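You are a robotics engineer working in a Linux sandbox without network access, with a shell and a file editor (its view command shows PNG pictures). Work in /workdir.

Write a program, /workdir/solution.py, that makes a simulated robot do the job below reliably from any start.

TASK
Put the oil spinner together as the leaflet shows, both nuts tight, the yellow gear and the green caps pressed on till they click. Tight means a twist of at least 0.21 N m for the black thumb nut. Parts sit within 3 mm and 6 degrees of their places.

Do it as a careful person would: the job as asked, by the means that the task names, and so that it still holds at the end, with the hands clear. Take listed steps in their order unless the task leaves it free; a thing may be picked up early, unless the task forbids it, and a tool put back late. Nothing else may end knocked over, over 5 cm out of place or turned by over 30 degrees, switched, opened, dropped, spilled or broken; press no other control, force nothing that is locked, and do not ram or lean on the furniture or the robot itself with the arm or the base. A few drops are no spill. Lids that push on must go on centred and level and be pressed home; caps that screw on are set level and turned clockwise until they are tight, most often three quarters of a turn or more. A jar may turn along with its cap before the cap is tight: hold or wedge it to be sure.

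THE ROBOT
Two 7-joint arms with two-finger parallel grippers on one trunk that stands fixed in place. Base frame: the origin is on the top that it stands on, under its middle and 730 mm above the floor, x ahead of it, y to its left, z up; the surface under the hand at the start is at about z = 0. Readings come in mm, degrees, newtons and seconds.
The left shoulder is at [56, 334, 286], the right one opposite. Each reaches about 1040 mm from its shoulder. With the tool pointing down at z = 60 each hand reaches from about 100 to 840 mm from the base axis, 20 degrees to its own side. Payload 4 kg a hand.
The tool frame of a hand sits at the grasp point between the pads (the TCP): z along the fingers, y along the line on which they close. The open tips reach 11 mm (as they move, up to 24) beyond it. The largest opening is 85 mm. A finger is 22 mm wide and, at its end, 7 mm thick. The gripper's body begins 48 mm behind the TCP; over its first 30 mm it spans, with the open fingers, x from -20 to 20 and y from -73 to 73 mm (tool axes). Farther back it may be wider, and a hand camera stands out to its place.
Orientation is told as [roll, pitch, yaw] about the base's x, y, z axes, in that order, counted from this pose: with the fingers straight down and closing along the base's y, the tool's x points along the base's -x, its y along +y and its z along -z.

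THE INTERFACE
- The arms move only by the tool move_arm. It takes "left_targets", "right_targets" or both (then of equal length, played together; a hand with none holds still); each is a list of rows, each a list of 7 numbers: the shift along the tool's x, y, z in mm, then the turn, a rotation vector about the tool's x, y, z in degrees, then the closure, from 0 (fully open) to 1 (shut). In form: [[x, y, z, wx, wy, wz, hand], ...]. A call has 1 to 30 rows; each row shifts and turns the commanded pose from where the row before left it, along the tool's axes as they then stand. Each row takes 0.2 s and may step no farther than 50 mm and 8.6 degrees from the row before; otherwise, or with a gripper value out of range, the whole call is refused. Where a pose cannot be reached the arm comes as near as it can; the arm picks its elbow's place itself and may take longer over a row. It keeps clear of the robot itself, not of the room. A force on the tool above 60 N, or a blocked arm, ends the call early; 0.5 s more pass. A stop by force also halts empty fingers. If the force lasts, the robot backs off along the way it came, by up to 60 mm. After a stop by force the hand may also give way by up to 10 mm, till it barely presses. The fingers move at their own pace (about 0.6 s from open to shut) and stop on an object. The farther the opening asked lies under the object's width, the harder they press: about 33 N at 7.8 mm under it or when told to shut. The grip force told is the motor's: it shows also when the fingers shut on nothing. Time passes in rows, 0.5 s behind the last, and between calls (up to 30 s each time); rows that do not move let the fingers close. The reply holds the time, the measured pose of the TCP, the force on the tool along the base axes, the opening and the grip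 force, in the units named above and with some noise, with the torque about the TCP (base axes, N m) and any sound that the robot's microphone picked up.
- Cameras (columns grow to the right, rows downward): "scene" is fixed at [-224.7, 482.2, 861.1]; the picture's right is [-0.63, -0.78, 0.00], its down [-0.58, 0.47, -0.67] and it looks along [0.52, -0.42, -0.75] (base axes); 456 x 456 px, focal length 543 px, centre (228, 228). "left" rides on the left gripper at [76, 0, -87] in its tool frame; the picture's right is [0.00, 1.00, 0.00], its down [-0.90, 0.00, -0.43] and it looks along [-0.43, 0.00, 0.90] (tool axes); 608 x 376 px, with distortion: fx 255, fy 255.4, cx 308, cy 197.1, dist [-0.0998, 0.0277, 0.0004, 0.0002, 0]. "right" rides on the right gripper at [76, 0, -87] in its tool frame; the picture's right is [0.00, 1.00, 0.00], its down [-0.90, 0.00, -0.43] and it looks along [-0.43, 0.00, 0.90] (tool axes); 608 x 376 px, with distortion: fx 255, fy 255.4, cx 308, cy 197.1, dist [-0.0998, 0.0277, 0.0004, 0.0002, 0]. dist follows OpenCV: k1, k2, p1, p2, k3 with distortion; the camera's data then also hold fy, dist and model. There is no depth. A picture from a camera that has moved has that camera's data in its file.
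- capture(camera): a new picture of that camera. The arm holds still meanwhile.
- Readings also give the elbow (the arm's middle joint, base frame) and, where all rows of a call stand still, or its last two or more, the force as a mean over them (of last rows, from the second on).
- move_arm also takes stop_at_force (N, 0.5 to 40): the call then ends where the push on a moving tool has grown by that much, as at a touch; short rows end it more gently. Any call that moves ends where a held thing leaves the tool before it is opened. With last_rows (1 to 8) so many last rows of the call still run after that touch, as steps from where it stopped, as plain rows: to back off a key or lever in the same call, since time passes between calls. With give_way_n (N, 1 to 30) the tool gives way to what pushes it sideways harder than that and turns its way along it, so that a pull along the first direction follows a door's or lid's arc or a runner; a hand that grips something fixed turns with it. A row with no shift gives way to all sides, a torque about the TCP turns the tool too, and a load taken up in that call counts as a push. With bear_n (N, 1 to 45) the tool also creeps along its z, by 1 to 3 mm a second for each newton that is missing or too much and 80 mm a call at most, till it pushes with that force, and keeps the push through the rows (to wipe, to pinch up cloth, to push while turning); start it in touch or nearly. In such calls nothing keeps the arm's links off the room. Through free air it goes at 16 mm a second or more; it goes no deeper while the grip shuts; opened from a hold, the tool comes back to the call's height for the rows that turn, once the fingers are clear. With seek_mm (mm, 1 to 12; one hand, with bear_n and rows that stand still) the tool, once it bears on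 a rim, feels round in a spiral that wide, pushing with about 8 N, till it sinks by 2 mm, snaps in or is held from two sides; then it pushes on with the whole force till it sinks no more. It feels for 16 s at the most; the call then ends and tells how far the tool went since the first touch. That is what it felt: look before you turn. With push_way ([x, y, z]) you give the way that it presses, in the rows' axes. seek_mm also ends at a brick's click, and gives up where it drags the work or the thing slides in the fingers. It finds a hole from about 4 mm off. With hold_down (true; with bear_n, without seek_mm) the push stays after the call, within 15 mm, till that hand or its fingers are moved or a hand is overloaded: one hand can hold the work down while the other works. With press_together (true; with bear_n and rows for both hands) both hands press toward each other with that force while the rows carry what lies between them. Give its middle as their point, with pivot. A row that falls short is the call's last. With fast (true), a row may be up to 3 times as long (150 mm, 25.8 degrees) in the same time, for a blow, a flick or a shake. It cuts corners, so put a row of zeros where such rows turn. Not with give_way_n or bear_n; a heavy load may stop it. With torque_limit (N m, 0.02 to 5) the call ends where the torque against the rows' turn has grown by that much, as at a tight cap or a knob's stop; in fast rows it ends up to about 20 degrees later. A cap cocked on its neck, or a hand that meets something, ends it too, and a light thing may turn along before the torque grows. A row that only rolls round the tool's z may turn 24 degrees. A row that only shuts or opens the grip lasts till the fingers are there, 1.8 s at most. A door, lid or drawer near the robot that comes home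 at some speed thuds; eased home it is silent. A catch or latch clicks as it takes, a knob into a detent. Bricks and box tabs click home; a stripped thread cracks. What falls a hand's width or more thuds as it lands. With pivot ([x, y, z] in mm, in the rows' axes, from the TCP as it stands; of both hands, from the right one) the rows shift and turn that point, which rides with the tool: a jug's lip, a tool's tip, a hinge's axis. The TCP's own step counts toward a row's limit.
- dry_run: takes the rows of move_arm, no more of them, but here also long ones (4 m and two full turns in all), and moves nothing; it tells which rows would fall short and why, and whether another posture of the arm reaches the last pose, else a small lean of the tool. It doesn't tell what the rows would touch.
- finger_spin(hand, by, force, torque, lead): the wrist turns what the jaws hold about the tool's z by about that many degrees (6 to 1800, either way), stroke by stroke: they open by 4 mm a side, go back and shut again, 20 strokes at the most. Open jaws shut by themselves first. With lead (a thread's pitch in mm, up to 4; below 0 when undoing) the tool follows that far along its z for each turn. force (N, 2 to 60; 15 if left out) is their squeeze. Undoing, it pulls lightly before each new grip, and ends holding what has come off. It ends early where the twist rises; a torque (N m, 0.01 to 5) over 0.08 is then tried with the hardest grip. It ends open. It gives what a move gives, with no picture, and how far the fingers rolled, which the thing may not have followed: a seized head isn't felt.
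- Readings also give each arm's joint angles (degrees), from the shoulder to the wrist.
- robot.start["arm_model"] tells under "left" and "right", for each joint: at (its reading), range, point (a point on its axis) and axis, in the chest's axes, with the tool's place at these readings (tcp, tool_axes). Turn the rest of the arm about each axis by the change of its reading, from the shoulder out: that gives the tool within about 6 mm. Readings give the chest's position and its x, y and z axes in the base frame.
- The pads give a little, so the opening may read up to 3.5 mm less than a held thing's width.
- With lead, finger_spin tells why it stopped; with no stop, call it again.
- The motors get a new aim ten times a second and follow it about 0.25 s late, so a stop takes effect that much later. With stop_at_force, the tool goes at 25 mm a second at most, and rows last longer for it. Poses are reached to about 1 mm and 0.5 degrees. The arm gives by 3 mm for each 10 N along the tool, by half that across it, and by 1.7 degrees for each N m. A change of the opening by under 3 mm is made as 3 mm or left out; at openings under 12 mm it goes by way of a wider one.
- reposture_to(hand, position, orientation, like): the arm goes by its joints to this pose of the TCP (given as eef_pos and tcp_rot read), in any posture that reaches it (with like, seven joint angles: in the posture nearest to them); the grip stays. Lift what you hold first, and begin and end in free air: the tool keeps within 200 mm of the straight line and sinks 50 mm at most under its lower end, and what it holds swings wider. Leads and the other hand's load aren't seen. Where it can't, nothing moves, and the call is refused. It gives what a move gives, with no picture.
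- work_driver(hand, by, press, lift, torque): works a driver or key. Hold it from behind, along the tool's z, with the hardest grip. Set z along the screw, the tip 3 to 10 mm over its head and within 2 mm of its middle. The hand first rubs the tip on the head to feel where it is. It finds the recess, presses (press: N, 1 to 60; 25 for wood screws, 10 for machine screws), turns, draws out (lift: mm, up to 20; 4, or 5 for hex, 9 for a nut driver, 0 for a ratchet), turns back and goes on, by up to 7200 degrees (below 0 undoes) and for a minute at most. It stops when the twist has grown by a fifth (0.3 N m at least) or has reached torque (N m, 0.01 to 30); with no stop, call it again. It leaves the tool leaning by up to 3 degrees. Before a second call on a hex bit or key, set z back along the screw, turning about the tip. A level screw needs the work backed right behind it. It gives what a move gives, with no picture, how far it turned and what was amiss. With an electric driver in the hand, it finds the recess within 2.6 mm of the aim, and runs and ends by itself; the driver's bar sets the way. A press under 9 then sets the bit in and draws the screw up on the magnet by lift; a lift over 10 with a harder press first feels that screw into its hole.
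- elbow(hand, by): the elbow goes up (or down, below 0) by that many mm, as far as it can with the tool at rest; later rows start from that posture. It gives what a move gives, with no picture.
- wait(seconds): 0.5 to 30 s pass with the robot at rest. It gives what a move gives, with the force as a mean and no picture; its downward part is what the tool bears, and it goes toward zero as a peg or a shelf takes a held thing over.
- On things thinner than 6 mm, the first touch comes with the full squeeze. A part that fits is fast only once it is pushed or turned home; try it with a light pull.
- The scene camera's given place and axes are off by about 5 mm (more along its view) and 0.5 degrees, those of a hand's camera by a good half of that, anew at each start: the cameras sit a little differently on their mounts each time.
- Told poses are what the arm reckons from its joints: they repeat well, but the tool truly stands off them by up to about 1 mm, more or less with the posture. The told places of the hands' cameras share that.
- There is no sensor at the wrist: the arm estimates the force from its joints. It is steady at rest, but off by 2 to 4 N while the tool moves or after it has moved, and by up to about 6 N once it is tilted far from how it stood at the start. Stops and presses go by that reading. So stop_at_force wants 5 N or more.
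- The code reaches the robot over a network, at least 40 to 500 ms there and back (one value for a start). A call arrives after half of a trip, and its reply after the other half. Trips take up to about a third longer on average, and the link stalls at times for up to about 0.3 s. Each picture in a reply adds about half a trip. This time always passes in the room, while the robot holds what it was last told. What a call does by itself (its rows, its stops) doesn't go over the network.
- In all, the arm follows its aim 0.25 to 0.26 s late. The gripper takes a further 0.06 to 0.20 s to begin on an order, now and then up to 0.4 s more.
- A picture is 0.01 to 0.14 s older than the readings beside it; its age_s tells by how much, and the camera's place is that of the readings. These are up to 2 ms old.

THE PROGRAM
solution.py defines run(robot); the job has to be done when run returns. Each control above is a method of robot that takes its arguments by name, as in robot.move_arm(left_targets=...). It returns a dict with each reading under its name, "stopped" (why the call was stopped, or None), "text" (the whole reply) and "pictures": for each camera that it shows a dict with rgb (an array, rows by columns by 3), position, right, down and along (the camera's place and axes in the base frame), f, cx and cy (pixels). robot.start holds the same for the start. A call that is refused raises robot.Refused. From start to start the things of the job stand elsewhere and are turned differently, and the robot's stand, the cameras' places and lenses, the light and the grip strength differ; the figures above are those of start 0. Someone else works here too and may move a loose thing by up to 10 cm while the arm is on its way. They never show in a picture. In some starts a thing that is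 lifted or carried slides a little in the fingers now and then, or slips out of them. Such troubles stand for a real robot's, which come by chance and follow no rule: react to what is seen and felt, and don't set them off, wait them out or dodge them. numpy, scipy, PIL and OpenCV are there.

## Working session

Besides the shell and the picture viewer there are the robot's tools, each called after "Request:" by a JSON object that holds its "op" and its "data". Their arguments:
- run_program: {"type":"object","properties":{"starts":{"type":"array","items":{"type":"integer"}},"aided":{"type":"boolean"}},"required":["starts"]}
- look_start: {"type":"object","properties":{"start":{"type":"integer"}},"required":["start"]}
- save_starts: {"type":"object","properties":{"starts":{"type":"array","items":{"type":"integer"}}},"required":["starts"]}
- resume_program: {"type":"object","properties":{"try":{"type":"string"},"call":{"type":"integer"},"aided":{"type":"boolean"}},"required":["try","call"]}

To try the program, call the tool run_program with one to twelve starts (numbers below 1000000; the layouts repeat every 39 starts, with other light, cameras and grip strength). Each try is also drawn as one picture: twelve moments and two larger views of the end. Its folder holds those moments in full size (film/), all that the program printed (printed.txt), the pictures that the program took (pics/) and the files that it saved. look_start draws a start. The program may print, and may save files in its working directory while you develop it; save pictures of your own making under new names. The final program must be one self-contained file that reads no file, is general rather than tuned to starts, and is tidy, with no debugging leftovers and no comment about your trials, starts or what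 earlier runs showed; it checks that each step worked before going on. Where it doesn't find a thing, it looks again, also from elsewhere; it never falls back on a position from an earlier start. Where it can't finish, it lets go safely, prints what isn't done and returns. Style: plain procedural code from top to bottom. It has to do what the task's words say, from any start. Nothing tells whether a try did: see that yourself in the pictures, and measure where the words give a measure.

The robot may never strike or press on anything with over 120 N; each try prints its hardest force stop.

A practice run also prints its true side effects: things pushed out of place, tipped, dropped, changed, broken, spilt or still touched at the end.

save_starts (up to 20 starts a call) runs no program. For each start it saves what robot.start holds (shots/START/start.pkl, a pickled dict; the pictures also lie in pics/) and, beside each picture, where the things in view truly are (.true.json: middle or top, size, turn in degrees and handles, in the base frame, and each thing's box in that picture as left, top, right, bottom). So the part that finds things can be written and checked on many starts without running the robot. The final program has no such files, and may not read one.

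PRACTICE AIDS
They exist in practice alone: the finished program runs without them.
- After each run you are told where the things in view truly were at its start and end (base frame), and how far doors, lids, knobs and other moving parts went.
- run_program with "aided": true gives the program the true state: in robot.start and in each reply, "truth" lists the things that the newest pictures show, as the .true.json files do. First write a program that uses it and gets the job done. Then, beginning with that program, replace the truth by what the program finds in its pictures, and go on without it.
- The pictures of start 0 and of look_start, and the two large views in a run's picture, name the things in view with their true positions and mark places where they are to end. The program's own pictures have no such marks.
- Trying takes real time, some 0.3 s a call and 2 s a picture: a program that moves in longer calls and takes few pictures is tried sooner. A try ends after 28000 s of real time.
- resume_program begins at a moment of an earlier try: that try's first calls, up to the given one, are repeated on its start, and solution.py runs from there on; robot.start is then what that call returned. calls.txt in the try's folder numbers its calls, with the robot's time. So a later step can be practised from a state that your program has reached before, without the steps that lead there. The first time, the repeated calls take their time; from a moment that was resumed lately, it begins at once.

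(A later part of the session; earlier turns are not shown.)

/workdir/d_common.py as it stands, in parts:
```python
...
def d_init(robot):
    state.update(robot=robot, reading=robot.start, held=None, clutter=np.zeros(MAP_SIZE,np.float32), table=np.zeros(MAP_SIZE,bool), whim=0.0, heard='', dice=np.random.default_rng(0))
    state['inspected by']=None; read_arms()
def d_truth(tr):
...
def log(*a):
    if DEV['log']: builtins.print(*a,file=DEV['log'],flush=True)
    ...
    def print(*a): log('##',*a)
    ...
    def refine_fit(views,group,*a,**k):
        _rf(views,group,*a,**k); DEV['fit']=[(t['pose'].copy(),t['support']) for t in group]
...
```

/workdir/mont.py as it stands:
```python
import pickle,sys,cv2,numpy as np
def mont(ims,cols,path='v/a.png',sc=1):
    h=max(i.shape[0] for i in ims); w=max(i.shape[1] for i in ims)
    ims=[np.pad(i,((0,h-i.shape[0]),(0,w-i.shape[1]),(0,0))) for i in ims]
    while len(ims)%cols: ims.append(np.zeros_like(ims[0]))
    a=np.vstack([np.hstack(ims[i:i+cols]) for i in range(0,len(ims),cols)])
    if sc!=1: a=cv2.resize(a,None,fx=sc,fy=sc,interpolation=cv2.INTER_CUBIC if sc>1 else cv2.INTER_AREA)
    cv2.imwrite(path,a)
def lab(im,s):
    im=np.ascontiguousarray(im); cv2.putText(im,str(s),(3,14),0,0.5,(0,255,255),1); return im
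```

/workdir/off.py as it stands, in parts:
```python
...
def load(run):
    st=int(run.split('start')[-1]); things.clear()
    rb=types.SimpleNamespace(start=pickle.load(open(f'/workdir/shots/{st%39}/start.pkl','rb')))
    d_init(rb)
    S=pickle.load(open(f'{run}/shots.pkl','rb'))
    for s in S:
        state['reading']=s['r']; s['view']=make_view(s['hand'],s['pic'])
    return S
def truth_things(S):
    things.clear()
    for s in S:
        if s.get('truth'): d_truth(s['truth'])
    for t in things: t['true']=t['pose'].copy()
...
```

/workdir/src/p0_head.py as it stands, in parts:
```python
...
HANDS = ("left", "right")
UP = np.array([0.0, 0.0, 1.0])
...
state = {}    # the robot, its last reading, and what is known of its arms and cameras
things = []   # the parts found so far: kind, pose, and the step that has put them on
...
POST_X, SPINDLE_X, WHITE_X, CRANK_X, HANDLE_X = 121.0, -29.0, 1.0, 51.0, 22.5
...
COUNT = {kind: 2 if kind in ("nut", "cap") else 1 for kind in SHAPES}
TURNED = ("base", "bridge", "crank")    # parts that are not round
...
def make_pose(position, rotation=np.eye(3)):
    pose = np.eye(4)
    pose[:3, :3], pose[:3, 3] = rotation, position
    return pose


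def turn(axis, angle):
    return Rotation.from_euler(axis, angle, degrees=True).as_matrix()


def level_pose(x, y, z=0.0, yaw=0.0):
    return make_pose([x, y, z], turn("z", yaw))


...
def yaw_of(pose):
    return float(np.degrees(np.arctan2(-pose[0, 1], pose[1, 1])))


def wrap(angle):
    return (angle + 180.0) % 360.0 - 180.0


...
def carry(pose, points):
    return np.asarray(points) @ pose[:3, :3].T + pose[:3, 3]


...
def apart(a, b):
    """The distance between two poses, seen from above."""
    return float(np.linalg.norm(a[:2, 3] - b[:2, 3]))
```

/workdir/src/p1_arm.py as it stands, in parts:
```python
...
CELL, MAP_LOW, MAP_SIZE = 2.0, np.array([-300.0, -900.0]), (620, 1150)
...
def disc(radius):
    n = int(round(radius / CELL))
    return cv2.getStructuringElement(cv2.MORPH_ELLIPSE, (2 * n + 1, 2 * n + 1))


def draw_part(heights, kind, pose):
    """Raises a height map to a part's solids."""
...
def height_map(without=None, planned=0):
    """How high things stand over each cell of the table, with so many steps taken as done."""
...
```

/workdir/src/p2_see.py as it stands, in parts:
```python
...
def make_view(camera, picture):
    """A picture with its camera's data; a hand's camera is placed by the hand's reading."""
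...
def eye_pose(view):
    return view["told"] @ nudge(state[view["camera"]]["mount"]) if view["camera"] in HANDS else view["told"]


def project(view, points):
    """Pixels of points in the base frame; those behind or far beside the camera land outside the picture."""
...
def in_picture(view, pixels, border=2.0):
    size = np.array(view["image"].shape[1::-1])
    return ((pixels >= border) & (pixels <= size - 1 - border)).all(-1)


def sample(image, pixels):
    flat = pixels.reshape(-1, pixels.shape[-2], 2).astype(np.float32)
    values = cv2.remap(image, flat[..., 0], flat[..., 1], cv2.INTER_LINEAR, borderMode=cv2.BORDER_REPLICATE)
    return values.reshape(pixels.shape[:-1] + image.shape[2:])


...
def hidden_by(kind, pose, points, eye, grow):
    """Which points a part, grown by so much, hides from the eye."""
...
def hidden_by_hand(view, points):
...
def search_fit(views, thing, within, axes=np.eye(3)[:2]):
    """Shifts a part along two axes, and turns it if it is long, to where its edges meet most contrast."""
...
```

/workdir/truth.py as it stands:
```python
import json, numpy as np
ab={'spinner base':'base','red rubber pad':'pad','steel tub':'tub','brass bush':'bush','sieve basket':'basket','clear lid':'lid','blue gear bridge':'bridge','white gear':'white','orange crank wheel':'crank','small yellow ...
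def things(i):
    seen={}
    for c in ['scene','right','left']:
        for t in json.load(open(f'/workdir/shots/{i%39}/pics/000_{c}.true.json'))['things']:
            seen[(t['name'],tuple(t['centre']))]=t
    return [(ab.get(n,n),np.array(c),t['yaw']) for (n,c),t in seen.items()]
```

View /workdir/v/a.png

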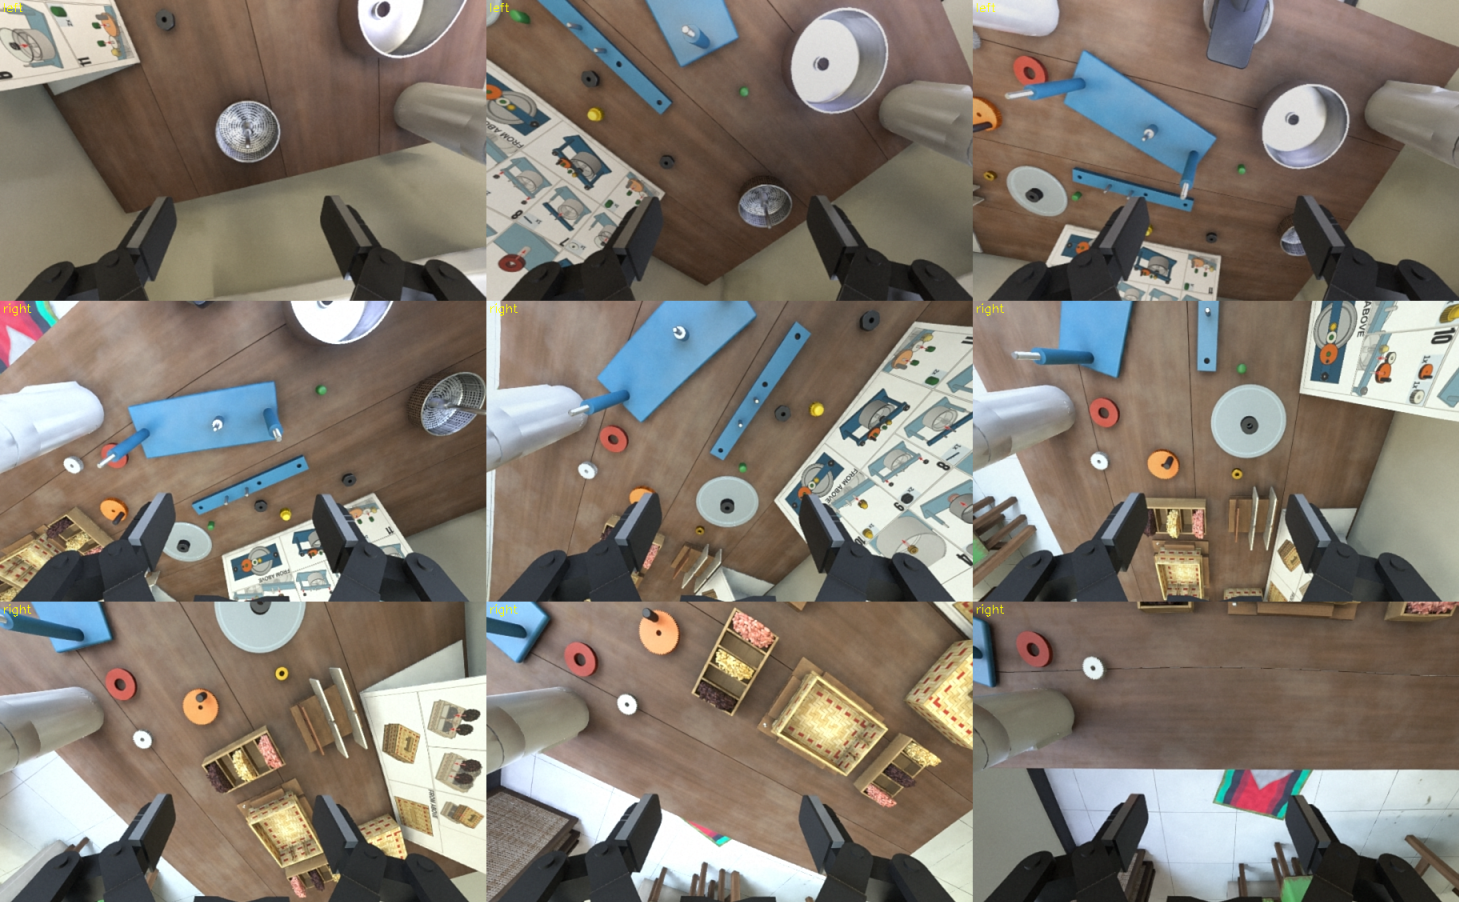

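```bash
cd /workdir && cat > src/p3_find.py <<'E'


# ---------------------------------------------------------------- finding the parts

def table_colour(image):
    """The commonest brown of a picture, as logarithms."""
    logs = np.log(image[::4, ::4].reshape(-1, 3) + 8)
    red, green, blue = logs.T
    brown = logs[(red - green > 0.08) & (red - green < 0.55) & (green - blue > -0.05) & (green - blue < 0.4)]
    if len(brown) < 200:
        return np.log([128.0, 102.0, 88.0])
    colour = np.median(brown, 0)
    for _ in range(4):
        weight = np.exp(-0.5 * ((tints(brown - colour) / [0.35, 0.07, 0.07]) ** 2).sum(1))
        colour = weight @ brown / weight.sum()
    return colour


def tints(logs):
    """Lightness, red over green, and green over blue."""
    return logs @ np.array([[1 / 3, 1, 0], [1 / 3, -1, 1], [1 / 3, 0, -1]], np.float32)
E
cat > col.py <<'E'
exec(open('off.py').read())
import json
FACE=dict(base=(14,None),bridge=(12,None),pad=(10,(13,25)),tub=(3,(15,60)),bush=(10,(6,9.5)),basket=(3,(12,48)),lid=(9,(22,66)),nut=(16,(6,11)),yellow=(20,(0,6)),white=(12,(7,15)),crank=(12,(7,28)),cap=(16,(0,4.5)))
rng=np.random.default_rng(0); D={k:[] for k in list(FACE)+['table']}; TC=[]
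def collect(v):
    tc=table_colour(v['image']); TC.append(np.exp(tc)); f=tints(np.log(v['image']+8)-tc); eye=eye_pose(v)[:3,3]
    def vis(P,me):
        px=project(v,P); ok=in_picture(v,px,4)&~hidden_by_hand(v,P)
        for o in things: ok&=~hidden_by(o['kind'],o['pose'],P+[0,0,0.6 if o is me else 0],eye,-0.3 if o is me else 4)
        return px[ok]
    for t in things:
        z,r=FACE[t['kind']]; n=30
        if r: a=rng.uniform(0,7,n); rr=rng.uniform(*r,n); P=np.stack([rr*np.cos(a),rr*np.sin(a),0*a+z],1)
        else: P=np.stack([rng.uniform(-110,110,n),rng.uniform(-1,1,n)*(45 if t['kind']=='base' else 11),np.full(n,z)],1)
        px=vis(carry(t['pose'],P),t)
        if len(px)>5 and eye[2]>250: D[t['kind']].append(sample(f,px[None])[0])
    P=np.stack([rng.uniform(170,420,300),state.get('leaf',[0,0])[1]+rng.uniform(-350,400,300),np.zeros(300)],1); px=vis(P,None)
    if len(px)>5: D['table'].append(sample(f,px[None])[0])
for run in ['008_start0','008_start12','009_start6','009_start17']:
    S=load('runs/'+run); truth_things(S)
    for s in S:
        if s['tag']=='survey': collect(s['view'])
for i in range(39):
    st=pickle.load(open(f'shots/{i}/start.pkl','rb')); things.clear(); d_init(types.SimpleNamespace(start=st))
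    for c in ['scene','right','left']: d_truth(json.load(open(f'shots/{i}/pics/000_{c}.true.json'))['things'])
    for c in HANDS: collect(make_view(c,st['pictures'][c]))
TC=np.array(TC); print('table rgb',np.percentile(TC,[2,50,98],axis=0).round().tolist(),np.percentile(tints(np.log(TC)),[0,2,50,98,100],axis=0).round(2).tolist())
im=np.full((700,1400,3),255,np.uint8); cols=dict(base=(200,100,0),bridge=(255,180,0),pad=(0,0,220),tub=(200,0,200),bush=(0,120,140),basket=(120,0,120),lid=(200,200,100),nut=(0,0,0),yellow=(0,220,240),white=(170,170,170),crank=(0,130,255),cap=(0,180,0),table=(40,70,110))
for k,v in D.items():
    a=np.vstack(v); print(k.ljust(7),len(v),*[np.percentile(a[:,i],[5,25,50,75,95]).round(2) for i in range(3)])
    for p in a[rng.permutation(len(a))[:2500 if k=='table' else 700]]:
        cv2.circle(im,(int(400+p[1]*260),int(520-p[2]*230)),1,cols[k],-1); cv2.circle(im,(int(1100+p[1]*260),int(350-p[0]*230)),1,cols[k],-1)
cv2.imwrite('v/a.png',im)
E
python3 col.py
```

```text
table rgb [[75.0, 61.0, 51.0], [107.0, 87.0, 72.0], [145.0, 123.0, 108.0]] [[3.97, 0.13, 0.07], [4.12, 0.14, 0.09], [4.47, 0.21, 0.18], [4.82, 0.29, 0.26], [4.84, 0.36, 0.3]]
base    71 [0.15 0.31 0.41 0.53 0.69] [-0.76 -0.64 -0.58 -0.52 -0.4 ] [-0.44 -0.41 -0.37 -0.35 -0.31]
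bridge  88 [0.01 0.2  0.33 0.46 0.63] [-0.83 -0.71 -0.65 -0.55 -0.45] [-0.43 -0.4  -0.38 -0.35 -0.31]
pad     31 [-0.05  0.06  0.11  0.18  0.26] [0.39 0.45 0.5  0.53 0.57] [-0.13 -0.08 -0.04 -0.    0.05]
tub     17 [0.01 0.4  0.73 0.85 1.09] [-0.24 -0.22 -0.21 -0.2  -0.17] [-0.27 -0.22 -0.18 -0.15 -0.13]
bush    47 [-0.46  0.02  0.26  0.58  0.8 ] [-0.18 -0.1   0.    0.03  0.09] [0.07 0.35 0.57 0.71 0.97]
basket  54 [-0.15  0.16  0.4   0.64  0.97] [-0.27 -0.24 -0.22 -0.21 -0.19] [-0.28 -0.23 -0.2  -0.16 -0.11]
lid     84 [0.43 0.56 0.68 0.78 0.92] [-0.26 -0.25 -0.24 -0.24 -0.21] [-0.2  -0.18 -0.16 -0.14 -0.09]
nut     124 [-0.64 -0.36 -0.19 -0.03  0.18] [-0.25 -0.22 -0.21 -0.19 -0.08] [-0.25 -0.21 -0.17 -0.14 -0.08]
yellow  55 [0.38 0.58 0.68 0.75 0.86] [-0.25 -0.16 -0.11 -0.08 -0.05] [0.22 0.51 0.66 0.81 1.07]
white   48 [0.73 0.86 0.92 1.01 1.13] [-0.27 -0.21 -0.19 -0.19 -0.17] [-0.21 -0.17 -0.14 -0.12 -0.09]
crank   44 [-0.07  0.35  0.42  0.52  0.61] [0.01 0.13 0.22 0.28 0.34] [0.07 0.28 0.34 0.42 0.58]
cap     134 [-0.17  0.01  0.15  0.28  0.43] [-0.81 -0.74 -0.69 -0.63 -0.41] [0.11 0.24 0.3  0.35 0.41]
table   108 [-0.3  -0.05  0.07  0.17  0.33] [-0.06 -0.03 -0.01  0.01  0.04] [-0.1  -0.05 -0.02  0.01  0.06]
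```

View /workdir/v/a.png

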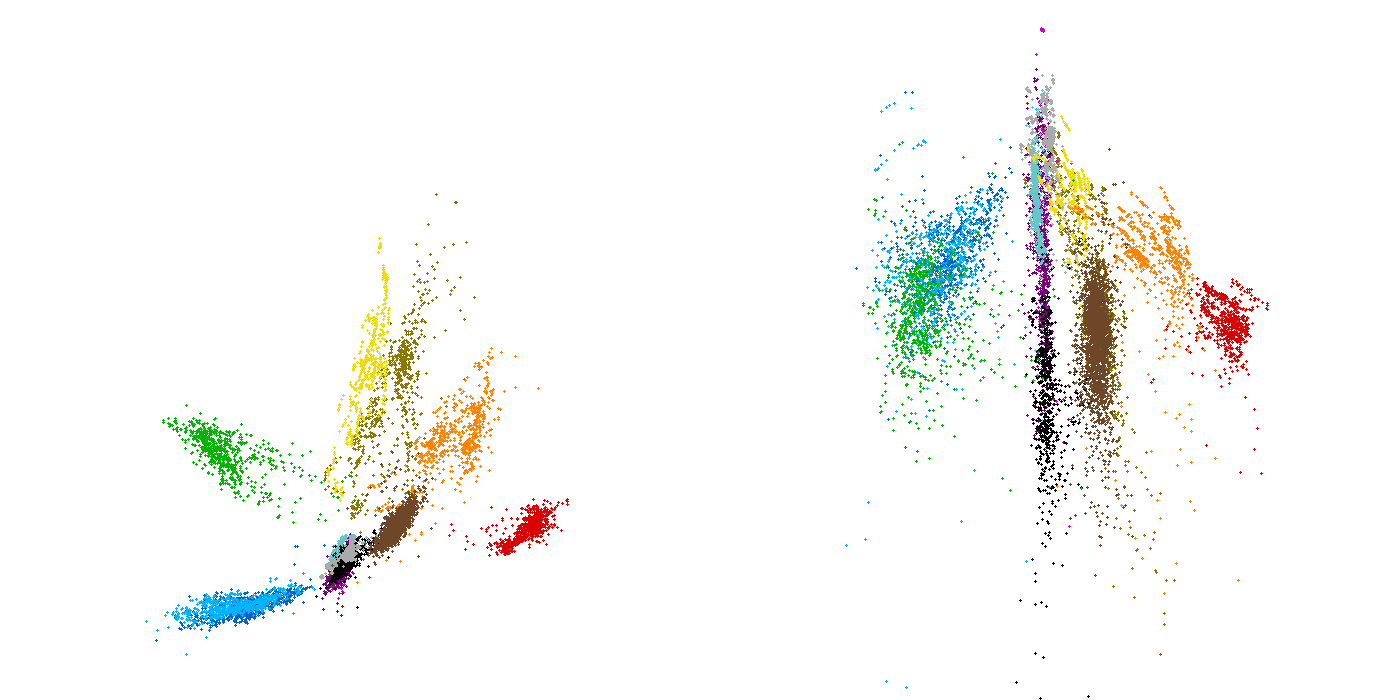

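```bash
cd /workdir && cat > src/p3_find.py <<'E'


# ---------------------------------------------------------------- finding parts in pictures

# Colours as logarithms relative to the table's: lightness, red over green, green over blue; then their spreads.
COLOURS = dict(
    table=((0.03, -0.01, -0.02), (0.36, 0.065, 0.09)), blue=((0.3, -0.62, -0.38), (0.6, 0.22, 0.14)),
    red=((0.1, 0.48, -0.04), (0.4, 0.18, 0.15)), orange=((0.4, 0.2, 0.36), (0.4, 0.14, 0.2)),
    yellow=((0.65, -0.12, 0.7), (0.35, 0.11, 0.35)), brass=((0.2, -0.03, 0.58), (0.6, 0.13, 0.33)),
    green=((0.15, -0.66, 0.3), (0.5, 0.24, 0.2)), black=((-0.45, -0.21, -0.17), (0.55, 0.08, 0.11)),
    white=((0.85, -0.22, -0.16), (0.4, 0.09, 0.11)), steel=((0.4, -0.22, -0.19), (0.9, 0.08, 0.11)))

# How a part looks from above: its colour, the height of that face, its half length and half width or its radii.
FACES = dict(base=("blue", 14, 138, 54), bridge=("blue", 12, 137, 16), lid=("white", 9, 72, 18),
             tub=("steel", 74, 70, 0), basket=("steel", 46, 55, 0), pad=("red", 10, 28, 11),
             crank=("orange", 12, 32, 0), white=("white", 12, 18, 4), yellow=("yellow", 14, 11, 0),
             bush=("brass", 9, 11, 4), nut=("black", 14, 14, 0), cap=("green", 12, 8, 0))
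LONG = ("base", "bridge")


def tints(logs):
    return logs @ np.array([[1 / 3, 1, 0], [1 / 3, -1, 1], [1 / 3, 0, -1]], np.float32)


def table_colour(image):
    """The commonest brown of a picture, as logarithms."""
    logs = np.log(image[::4, ::4].reshape(-1, 3) + 8)
    _, redness, warmth = tints(logs).T
    brown = logs[(redness > 0.1) & (redness < 0.45) & (warmth > 0) & (warmth < 0.36) & (logs[:, 1] > 3.7)]
    if len(brown) < 200:
        return np.log([115.0, 95.0, 80.0])
    colour = np.median(brown, 0)
    for _ in range(4):
        weight = np.exp(-0.5 * ((tints(brown - colour) / [0.35, 0.07, 0.07]) ** 2).sum(1))
        colour = weight @ brown / weight.sum()
    return colour


def likeness(view, colour):
    """For each pixel, from 0 to 1, how well it matches a colour."""
    if colour not in view:
        if "tints" not in view:
            view["tints"] = tints(np.log(view["image"] + 8) - table_colour(view["image"]))
        middle, spread = COLOURS[colour]
        view[colour] = (1 / (1 + (((view["tints"] - middle) / spread) ** 2).sum(-1) ** 3 / 12)).astype(np.float32)
    return view[colour]


def map_points(z, step=1):
    """The middles of the map's cells, or of blocks of them, at a height."""
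    x, y = (low + CELL * (np.arange(size // step) * step + (step - 1) / 2) for low, size in zip(MAP_LOW, MAP_SIZE))
    return np.stack(np.broadcast_arrays(x[:, None], y, z), -1)


def from_above(view, colour, z):
    """A picture's likeness to a colour, laid on the map at a height, and how well each cell is seen."""
    points, eye = map_points(z, 5), eye_pose(view)[:3, 3]
    pixels = project(view, points)
    slant = np.linalg.norm(points[..., :2] - eye[:2], axis=-1) / (eye[2] - z)
    seen = in_picture(view, pixels, 6) & (slant < 1.5)
    seen[seen] = ~hidden_by_hand(view, points[seen])
    weight = cv2.erode(seen.astype(np.float32), np.ones((3, 3))) * np.exp(-(slant / 0.7) ** 2).astype(np.float32)
    return sample(likeness(view, colour), cv2.resize(pixels, MAP_SIZE[::-1])), cv2.resize(weight, MAP_SIZE[::-1])


def colour_map(views, colour, z):
    layers = np.array([from_above(view, colour, z) for view in views])
    return (layers[:, 0] * layers[:, 1]).sum(0) / (layers[:, 1].sum(0) + 0.002)


def templates(kind, yaw, cell):
    """Averaging kernels for a part's face and for a band around it."""
    _, _, outer, second = FACES[kind]
    span = np.arange(-int((outer + 22) / cell), int((outer + 22) / cell) + 1) * cell
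    x, y = np.tensordot(turn("z", -yaw)[:2, :2], np.meshgrid(span, span, indexing="ij"), 1)
    out = np.maximum(abs(x) - outer, abs(y) - second) if kind in LONG else np.hypot(x, y) - outer
    face = (out < 0) & (kind in LONG or np.hypot(x, y) >= second)
    return [mask.astype(np.float32) / mask.sum() for mask in (face, (out > 3) & (out < 13))]


def candidates(views, kind, floor, allowed):
    """The few poses on a floor where the pictures' colours suit a part best, each with its match from 0 to 1."""
    colour, height = FACES[kind][:2]
    step = 2 if kind in LONG else 1
    own, table = (colour_map(views, name, floor + height)[::step, ::step] for name in (colour, "table"))
    around = (1 - own) * (0.25 + 0.75 * table) if floor == 0 else 1 - own
    yaws = range(0, 180, 4) if kind in LONG else [0]
    scores = np.array([cv2.filter2D(own, -1, face) * cv2.filter2D(around, -1, band)
                       for face, band in (templates(kind, yaw, CELL * step) for yaw in yaws)])
    best, found = scores.max(0) * allowed[::step, ::step], []
    while len(found) < 3 and best.max() > 0.12:
        i, j = np.unravel_index(best.argmax(), best.shape)
        x, y = MAP_LOW + CELL * step * np.array([i, j])
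        found.append((float(best[i, j]), level_pose(x, y, floor, yaws[scores[:, i, j].argmax()])))
        cv2.circle(best, (int(j), int(i)), int((FACES[kind][2] + 10) / CELL / step), 0, -1)
    return found


def colour_at(views, colour, pose, points):
    """How well points of a part match a colour, on average over the pictures that show them."""
    points, values = carry(pose, points), [0.0]
    for view in views:
        pixels = project(view, points)
        seen = in_picture(view, pixels) & ~hidden_by_hand(view, points)
        values += list(sample(likeness(view, colour), pixels[None])[0, seen])
    return sum(values) / max(len(values) - 1, 1)


def orient(views, thing):
    """Turns a part that is not round so that its spindle, axles or handle lie where the pictures show them."""
    colour, marks = dict(
        base=("blue", [(SPINDLE_X + x, y, z) for x, y, z in ((0, 0, 40), (5, 0, 40), (-5, 0, 40), (0, 0, 30))]),
        bridge=("blue", [(x + aside, 0, z) for x, z in ((SPINDLE_X, 12), (CRANK_X, 15)) for aside in (-2, 0, 2)]),
        crank=("black", [(HANDLE_X, 0, z) for z in (15, 22, 30, 38)]))[thing["kind"]]
    poses = [thing["pose"] @ level_pose(0, 0, 0, yaw) for yaw in (range(0, 360, 6) if colour == "black" else (0, 180))]
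    match = np.array([colour_at(views, colour, pose, marks) for pose in poses])
    if colour == "black":
        match = -sum(np.roll(match, shift) for shift in range(-2, 3))
    thing["pose"] = poses[match.argmin()]


def steepest(views, pose, count=3):
    """The pictures that show a place most nearly from above."""
    point = pose[:3, 3][None] + 10 * UP
    views = [view for view in views if in_picture(view, project(view, point), 12)[0] and not hidden_by_hand(view, point)[0]]
    return sorted(views, key=lambda view: apart(eye_pose(view), pose))[:count]


def confirm(views, kind, pose):
    """Fits a part's edges near a pose, in each picture by itself; gives the mean support and pose."""
    fits = []
    for view in steepest(views, pose):
        thing = dict(kind=kind, pose=pose)
        search_fit([view], thing, 8)
        refine_fit([view], [thing])
        if kind in TURNED:
            orient([view], thing)
            refine_fit([view], [thing])
        fits.append(thing)
    fits = sorted(fits, key=lambda fit: -fit["support"])[:2]
    if not fits:
        return 0.0, pose
    return np.mean([fit["support"] for fit in fits]), make_pose(
        np.mean([fit["pose"][:3, 3] for fit in fits], 0), fits[0]["pose"][:3, :3])


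def open_cells(floor):
    """Where the middle of a part that has not been found yet may lie on a floor."""
    heights = np.zeros(MAP_SIZE, np.float32)
    for thing in things:
        if not thing["lost"]:
            draw_part(heights, thing["kind"], thing["pose"])
    allowed = abs(heights - floor) < 4
    for foot in (0 * UP, state["left"]["shoulder"], state["right"]["shoulder"]):
        allowed &= np.linalg.norm(map_points(0)[..., :2] - foot[:2], axis=-1) > 60
    return allowed


def best_match(views, kind, floor=0.0):
    """The likeliest pose of a part on a floor, and its score from 0 to 1."""
    best = 0.0, None
    for match, pose in candidates(views, kind, floor, open_cells(floor)):
        if match > best[0]:
            support, pose = confirm(views, kind, pose)
            best = max(best, (match * min(max(support - 0.25, 0) / 0.35, 1), pose), key=lambda pair: pair[0])
    return best


def map_clutter(views):
    """Marks the bare table, and takes whatever else stands there as low at its edge and higher farther in."""
    table, points = np.zeros(MAP_SIZE, bool), map_points(0, 5)
    hidden, looked_at = np.ones(MAP_SIZE, bool), np.zeros(MAP_SIZE, bool)
    for view in views:
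        match, weight = from_above(view, "table", 0)
        bare = cv2.morphologyEx((match > 0.5).astype(np.uint8), cv2.MORPH_CLOSE, disc(2))
        table |= (cv2.morphologyEx(bare, cv2.MORPH_OPEN, disc(10)) > 0) & (weight > 0.015)
        seen = weight[2::5, 2::5] > 0.015
        behind = np.zeros(seen.shape, np.uint8)
        for thing in things:
            near = seen & (np.linalg.norm(points - thing["pose"][:3, 3], axis=-1) < 330)
            behind[near] |= hidden_by(thing["kind"], thing["pose"], points[near], eye_pose(view)[:3, 3], 12)
        hidden &= (np.kron(behind, np.ones((5, 5), np.uint8)) > 0) | (weight <= 0.015)
        looked_at |= weight > 0.015
    other_things = cv2.morphologyEx((~table & ~(hidden & looked_at)).astype(np.uint8), cv2.MORPH_OPEN, disc(6))
    inside = cv2.distanceTransform(other_things, cv2.DIST_L2, 5) * CELL
    state["clutter"] = np.where(inside > 0, np.minimum(60 + 1.8 * inside, 270), 0).astype(np.float32)
    state["table"] = inside == 0
E
cat > det.py <<'E'
exec(open('off.py').read())
import time
def detect(V,tr):
    things.clear(); out=[]
    for kind in FACES:
        for n in range(COUNT[kind]):
            C=candidates(V,kind,0,open_cells(0)); R=[]
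            for m,p in C:
                s,p=confirm(V,kind,p); e=min((apart(p,t['pose']),wrap(yaw_of(p)-yaw_of(t['pose']))) for t in tr if t['kind']==kind); R.append((m*min(max(s-0.25,0)/0.35,1),m,s,e,p))
            R.sort(key=lambda r:-r[0])
            good=[r for r in R if r[3][0]<9]; bad=[r for r in R if r[3][0]>=9]
            out.append('%s %s%s'%(kind,'%.2f(%.2f,%.2f) e%.1f%s'%(*good[0][:3],good[0][3][0],'/%.0f'%good[0][3][1] if kind in TURNED else '') if good else 'MISSED',' x%.2f(%.2f,%.2f)'%bad[0][:3] if bad else ''))
            if R: things.append(dict(kind=kind,pose=R[0][4],step=None,lost=False))
    return out
if __name__=='__main__':
  ims=[]
  for run in sys.argv[1:]:
    S=load('runs/'+run); truth_things(S); tr=list(things); V=[s['view'] for s in S if s['tag']=='survey']
    t0=time.time(); print(run,' | '.join(detect(V,tr)),'%.1fs'%(time.time()-t0)); map_clutter(V); print(time.time()-t0)
    H=height_map(); im=cv2.applyColorMap(np.clip(H*0.9,0,255).astype(np.uint8),cv2.COLORMAP_JET); im[H==0]=255; ims.append(im[::-1,::-1][100:,:])
  mont(ims,2,sc=0.6)
E
python3 det.py 008_start0 008_start12 009_start6 009_start17
```

```text
008_start0 base 0.61(0.73,0.54) e2.3/0 x0.01(0.27,0.26) | bridge 0.69(0.69,0.74) e1.2/-0 x0.15(0.33,0.41) | lid 0.79(0.79,0.78) e2.4 x0.03(0.31,0.28) | tub 0.74(0.74,0.69) e2.0 x0.12(0.41,0.35) | basket 0.53(0.53,0.73) e2.5 x0.22(0.36,0.46) | pad 0.86(0.86,0.72) e1.4 x0.00(0.21,0.22) | crank 0.51(0.51,0.81) e1.5/1 x0.02(0.16,0.30) | white 0.91(0.91,0.79) e2.4 x0.07(0.37,0.31) | yellow 0.37(0.37,0.71) e0.8 x0.47(0.47,0.64) | bush MISSED x0.14(0.26,0.44) | nut 0.82(0.82,0.71) e0.3 x0.00(0.42,0.25) | nut 0.79(0.79,0.64) e3.0 x0.00(0.42,0.25) | cap 0.76(0.80,0.58) e2.7 x0.05(0.19,0.34) | cap 0.71(0.71,0.65) e2.0 8.1s
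8.365646123886108
008_start12 base 0.71(0.71,0.67) e6.2/-0 x0.04(0.35,0.29) | bridge 0.79(0.79,0.73) e2.6/-1 x0.08(0.32,0.33) | lid 0.80(0.80,0.76) e1.0 x0.00(0.30,0.16) | tub MISSED x0.40(0.44,0.56) | basket 0.21(0.64,0.37) e4.6 x0.00(0.34,0.19) | pad 0.84(0.84,0.74) e2.0 x0.00(0.22,0.20) | crank 0.75(0.75,0.77) e1.4/-1 x0.01(0.21,0.26) | white 0.89(0.89,0.80) e1.6 x0.21(0.37,0.45) | yellow 0.61(0.61,0.68) e1.7 x0.34(0.34,0.65) | bush 0.58(0.58,0.77) e2.0 x0.22(0.31,0.49) | nut 0.87(0.87,0.64) e2.6 x0.00(0.42,0.23) | nut 0.46(0.46,0.65) e3.7 x0.00(0.42,0.23) | cap 0.80(0.80,0.63) e3.5 x0.12(0.16,0.52) | cap 0.61(0.67,0.57) e4.6 9.7s
10.055498838424683
009_start6 base 0.74(0.74,0.64) e2.3/0 x0.05(0.38,0.30) | bridge 0.75(0.75,0.77) e2.4/-0 x0.19(0.34,0.44) | lid 0.93(0.93,0.78) e2.1 x0.13(0.31,0.40) | tub MISSED x0.09(0.36,0.34) | basket 0.26(0.61,0.40) e7.6 x0.00(0.35,0.23) | pad 0.89(0.89,0.73) e1.6 x0.00(0.21,0.26) | crank 0.71(0.71,0.80) e1.0/-0 x0.04(0.19,0.32) | white 0.91(0.91,0.83) e0.6 x0.11(0.40,0.34) | yellow 0.64(0.64,0.65) e2.0 x0.49(0.49,0.68) | bush 0.51(0.51,0.84) e1.9 x0.22(0.29,0.52) | nut 0.85(0.85,0.66) e2.7 x0.00(0.33,0.00) | nut 0.82(0.82,0.73) e4.3 x0.16(0.33,0.42) | cap 0.84(0.84,0.67) e1.6 x0.15(0.17,0.55) | cap 0.59(0.59,0.69) e3.1 7.9s
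8.181808233261108
009_start17 base 0.62(0.74,0.54) e0.2/1 x0.00(0.33,0.23) | bridge 0.78(0.78,0.76) e2.6/-1 x0.30(0.38,0.52) | lid 0.92(0.92,0.80) e3.9 x0.18(0.37,0.43) | tub 0.45(0.45,0.65) e1.3 x0.15(0.50,0.36) | basket 0.64(0.64,0.81) e3.3 x0.00(0.34,0.20) | pad 0.72(0.72,0.77) e1.0 x0.02(0.19,0.28) | crank 0.64(0.64,0.80) e0.6/-0 x0.03(0.18,0.31) | white 0.86(0.86,0.82) e0.2 x0.15(0.34,0.40) | yellow 0.37(0.37,0.74) e3.1 x0.25(0.25,0.66) | bush 0.59(0.59,0.80) e2.4 x0.01(0.30,0.27) | nut 0.81(0.81,0.71) e2.6 x0.04(0.35,0.29) | nut 0.76(0.76,0.70) e1.6 x0.04(0.35,0.29) | cap 0.81(0.81,0.66) e3.2 | cap 0.80(0.80,0.61) e0.6 x0.11(0.14,0.52) 9.0s
9.323345184326172
```

View /workdir/v/a.png

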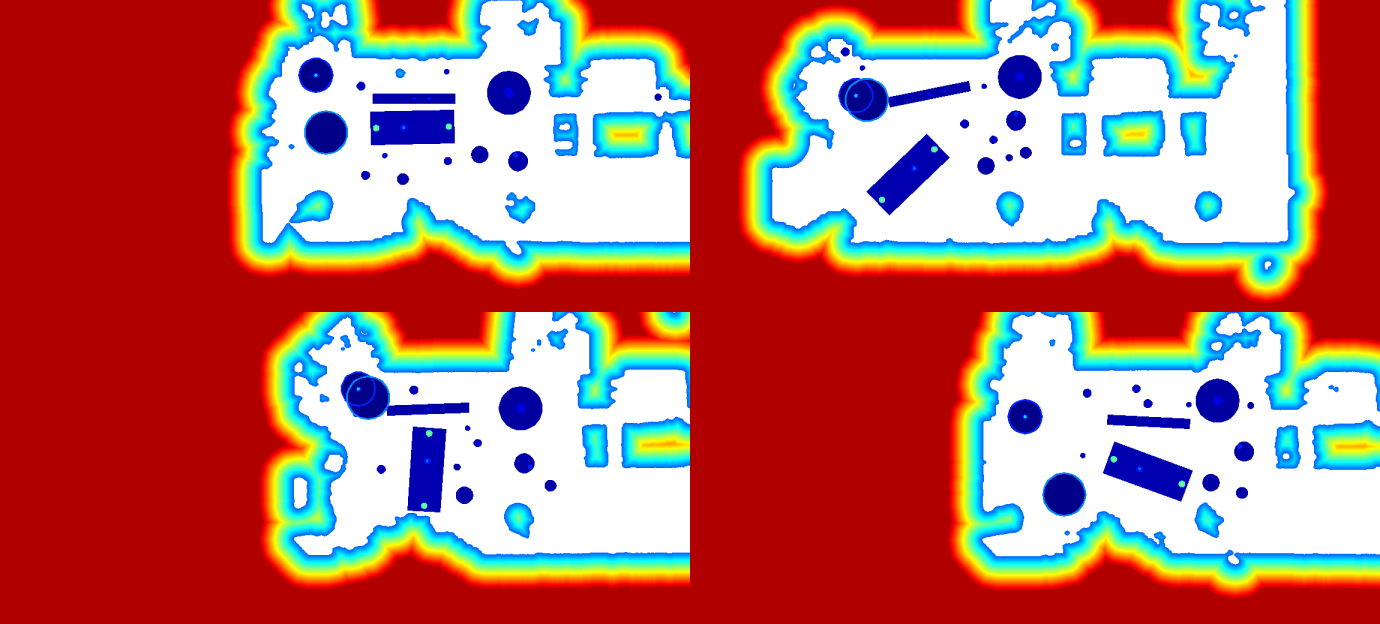

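```bash
cd /workdir; ls; wc -l src/*.py *.py; cat src/p0_head.py
```

```text
__pycache__
ana.py
cam.py
col.py
d_common.py
det.py
mk.sh
mont.py
off.py
pics
runs
shots
sim.py
solution.py
src
start0
t1.py
tab.py
tab2.py
tab3.py
truth.py
tune.py
v
x1.py
x2.py
x_lib.py
   135 src/p0_head.py
   376 src/p1_arm.py
   235 src/p2_see.py
   187 src/p3_find.py
   108 src/p4_plan.py
   293 src/p5_hand.py
     8 ana.py
    21 cam.py
    33 col.py
    68 d_common.py
    21 det.py
    10 mont.py
    38 off.py
    43 sim.py
  1244 solution.py
     6 t1.py
    26 tab.py
    13 tab2.py
    21 tab3.py
     8 truth.py
    60 tune.py
    29 x1.py
     5 x2.py
    37 x_lib.py
  3025 total
"""Puts the oil spinner together as its leaflet shows.

Lengths are in mm, angles in degrees, forces in N. A pose is a 4 x 4 matrix in the base frame.
A part's own frame has its origin in the middle of its underside.
"""
from functools import lru_cache
from itertools import product

import cv2
import numpy as np
from scipy.linalg import block_diag
from scipy.spatial.transform import Rotation

HANDS = ("left", "right")
UP = np.array([0.0, 0.0, 1.0])
TOOL_DOWN = np.diag([-1.0, 1.0, -1.0])

state = {}    # the robot, its last reading, and what is known of its arms and cameras
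things = []   # the parts found so far: kind, pose, and the step that has put them on


class Trouble(Exception):
    """A step did not work as planned."""


# ---------------------------------------------------------------- the parts' shapes

def cylinder(r, z0, z1, x=0.0, bore=0.0, bevel=0.0, edges="top foot side"):
    return dict(r=r, z0=z0, z1=z1, x=x, bore=bore, bevel=bevel, edges=edges.split())


def block(length, width, z0, z1, bevel=0.0):
    return dict(half=(length / 2, width / 2), z0=z0, z1=z1, x=0.0, bevel=bevel, edges=["top"])


def hole(r, z, x=0.0):
    return dict(r=r, z0=z, z1=z, x=x, bore=0.0, bevel=0.0, edges=["hole"])


POST_X, SPINDLE_X, WHITE_X, CRANK_X, HANDLE_X = 121.0, -29.0, 1.0, 51.0, 22.5

SHAPES = {
    "base": [block(277.5, 109.6, 0, 14, bevel=3.0),
             cylinder(9.9, 14, 122, -POST_X, edges="side"), cylinder(9.9, 14, 122, POST_X, edges="side"),
             cylinder(3.9, 122, 154, -POST_X, edges="side"), cylinder(3.9, 122, 154, POST_X, edges="side"),
             cylinder(10, 14, 40, SPINDLE_X, edges="side"), cylinder(3.9, 40, 68, SPINDLE_X, edges="side")],
    "pad": [cylinder(27.9, 0, 10, edges="top"), hole(10.8, 10)],
    "tub": [cylinder(70.5, 0, 74, bore=68.2, bevel=1.0, edges="top bore"), cylinder(68, 0, 3, edges="")],
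    "bush": [cylinder(10.7, 0, 10, edges="top side"), hole(4.6, 10)],
    "basket": [cylinder(55.5, 0, 46, bore=53, bevel=1.0, edges="top"), cylinder(54, 0, 3, edges=""),
               cylinder(8, 3, 40, edges=""), cylinder(4, 40, 100, edges="")],
    "lid": [cylinder(72, 0, 9.5, edges="top"), cylinder(15.8, 5, 26, edges="top side")],
    "bridge": [block(274, 32, 0, 12), hole(4.6, 12, -POST_X), hole(4.6, 12, POST_X), hole(4.6, 12, SPINDLE_X),
               cylinder(3.9, 12, 38, WHITE_X, edges="side"), cylinder(3.9, 12, 38, CRANK_X, edges="side")],
    "nut": [cylinder(13.8, 6, 16, edges="top"), cylinder(10, 0, 6, edges=""), hole(4.0, 16)],
    "yellow": [cylinder(12.4, 0, 11.5, edges="top"), cylinder(9, 11.5, 23, bevel=3.7, edges="top side")],
    "white": [cylinder(18.8, 0, 12, edges="top"), hole(4.2, 12)],
    "crank": [cylinder(32.4, 0, 12, edges="top"), hole(4.1, 12), cylinder(6.8, 12, 46, HANDLE_X, bevel=2.8)],
    "cap": [cylinder(8, 0, 18, bevel=4.0)],
}
COUNT = {kind: 2 if kind in ("nut", "cap") else 1 for kind in SHAPES}
TURNED = ("base", "bridge", "crank")    # parts that are not round
NAMES = dict(base="base", pad="red pad", tub="steel tub", bush="brass bush", basket="sieve basket", lid="lid",
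             bridge="gear bridge", nut="thumb nut", yellow="yellow gear", white="white gear", crank="crank wheel",
             cap="green cap")

# The leaflet's steps: the part, what carries it and where along that, the height of its underside
# when it is home, and the height of the peg that it goes over.
STEPS = [dict(zip(("kind", "on", "x", "seat", "top"), row)) for row in (
    ("pad", "base", SPINDLE_X, 14, 68), ("tub", "base", SPINDLE_X, 24, 68), ("bush", "base", SPINDLE_X, 40, 68),
    ("basket", "base", SPINDLE_X, 50, 68), ("lid", "base", SPINDLE_X, 92, 150), ("bridge", "base", 0.0, 122, 154),
    ("nut", "base", -POST_X, 134, 154), ("nut", "base", POST_X, 134, 154), ("yellow", "bridge", SPINDLE_X, 135, 150),
    ("white", "bridge", WHITE_X, 134, 160), ("crank", "bridge", CRANK_X, 134, 160),
    ("cap", "bridge", WHITE_X, 147, 160), ("cap", "bridge", CRANK_X, 147, 160))]
NUT_PITCH, NUT_TWIST = 1.5, 0.38


def the(kind):
    return next(thing for thing in things if thing["kind"] == kind)


def carrier(step):
    """The part whose peg a step uses; the base stands in for the bridge until that is on."""
    return the(step["on"]) if the(step["on"])["step"] else the("base")


def seat_pose(step):
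    pose = carrier(step)["pose"]
    return level_pose(*carry(pose, [step["x"], 0, 0])[:2], step["seat"], yaw_of(pose))


# ---------------------------------------------------------------- poses

def make_pose(position, rotation=np.eye(3)):
    pose = np.eye(4)
    pose[:3, :3], pose[:3, 3] = rotation, position
    return pose


def turn(axis, angle):
    return Rotation.from_euler(axis, angle, degrees=True).as_matrix()


def level_pose(x, y, z=0.0, yaw=0.0):
    return make_pose([x, y, z], turn("z", yaw))


def tool_axes(yaw, tilt=0.0):
    """The tool pointing down, turned by yaw, then leant by tilt about the line on which it closes."""
    return turn("z", yaw) @ TOOL_DOWN @ turn("y", tilt)


def yaw_of(pose):
    return float(np.degrees(np.arctan2(-pose[0, 1], pose[1, 1])))


def wrap(angle):
    return (angle + 180.0) % 360.0 - 180.0


def shifted(pose, x=0.0, y=0.0, z=0.0):
    return level_pose(x, y, z) @ pose


def carry(pose, points):
    return np.asarray(points) @ pose[:3, :3].T + pose[:3, 3]


def unit(vectors):
    return vectors / (np.linalg.norm(vectors, axis=-1, keepdims=True) + 1e-12)


def apart(a, b):
    """The distance between two poses, seen from above."""
    return float(np.linalg.norm(a[:2, 3] - b[:2, 3]))
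```

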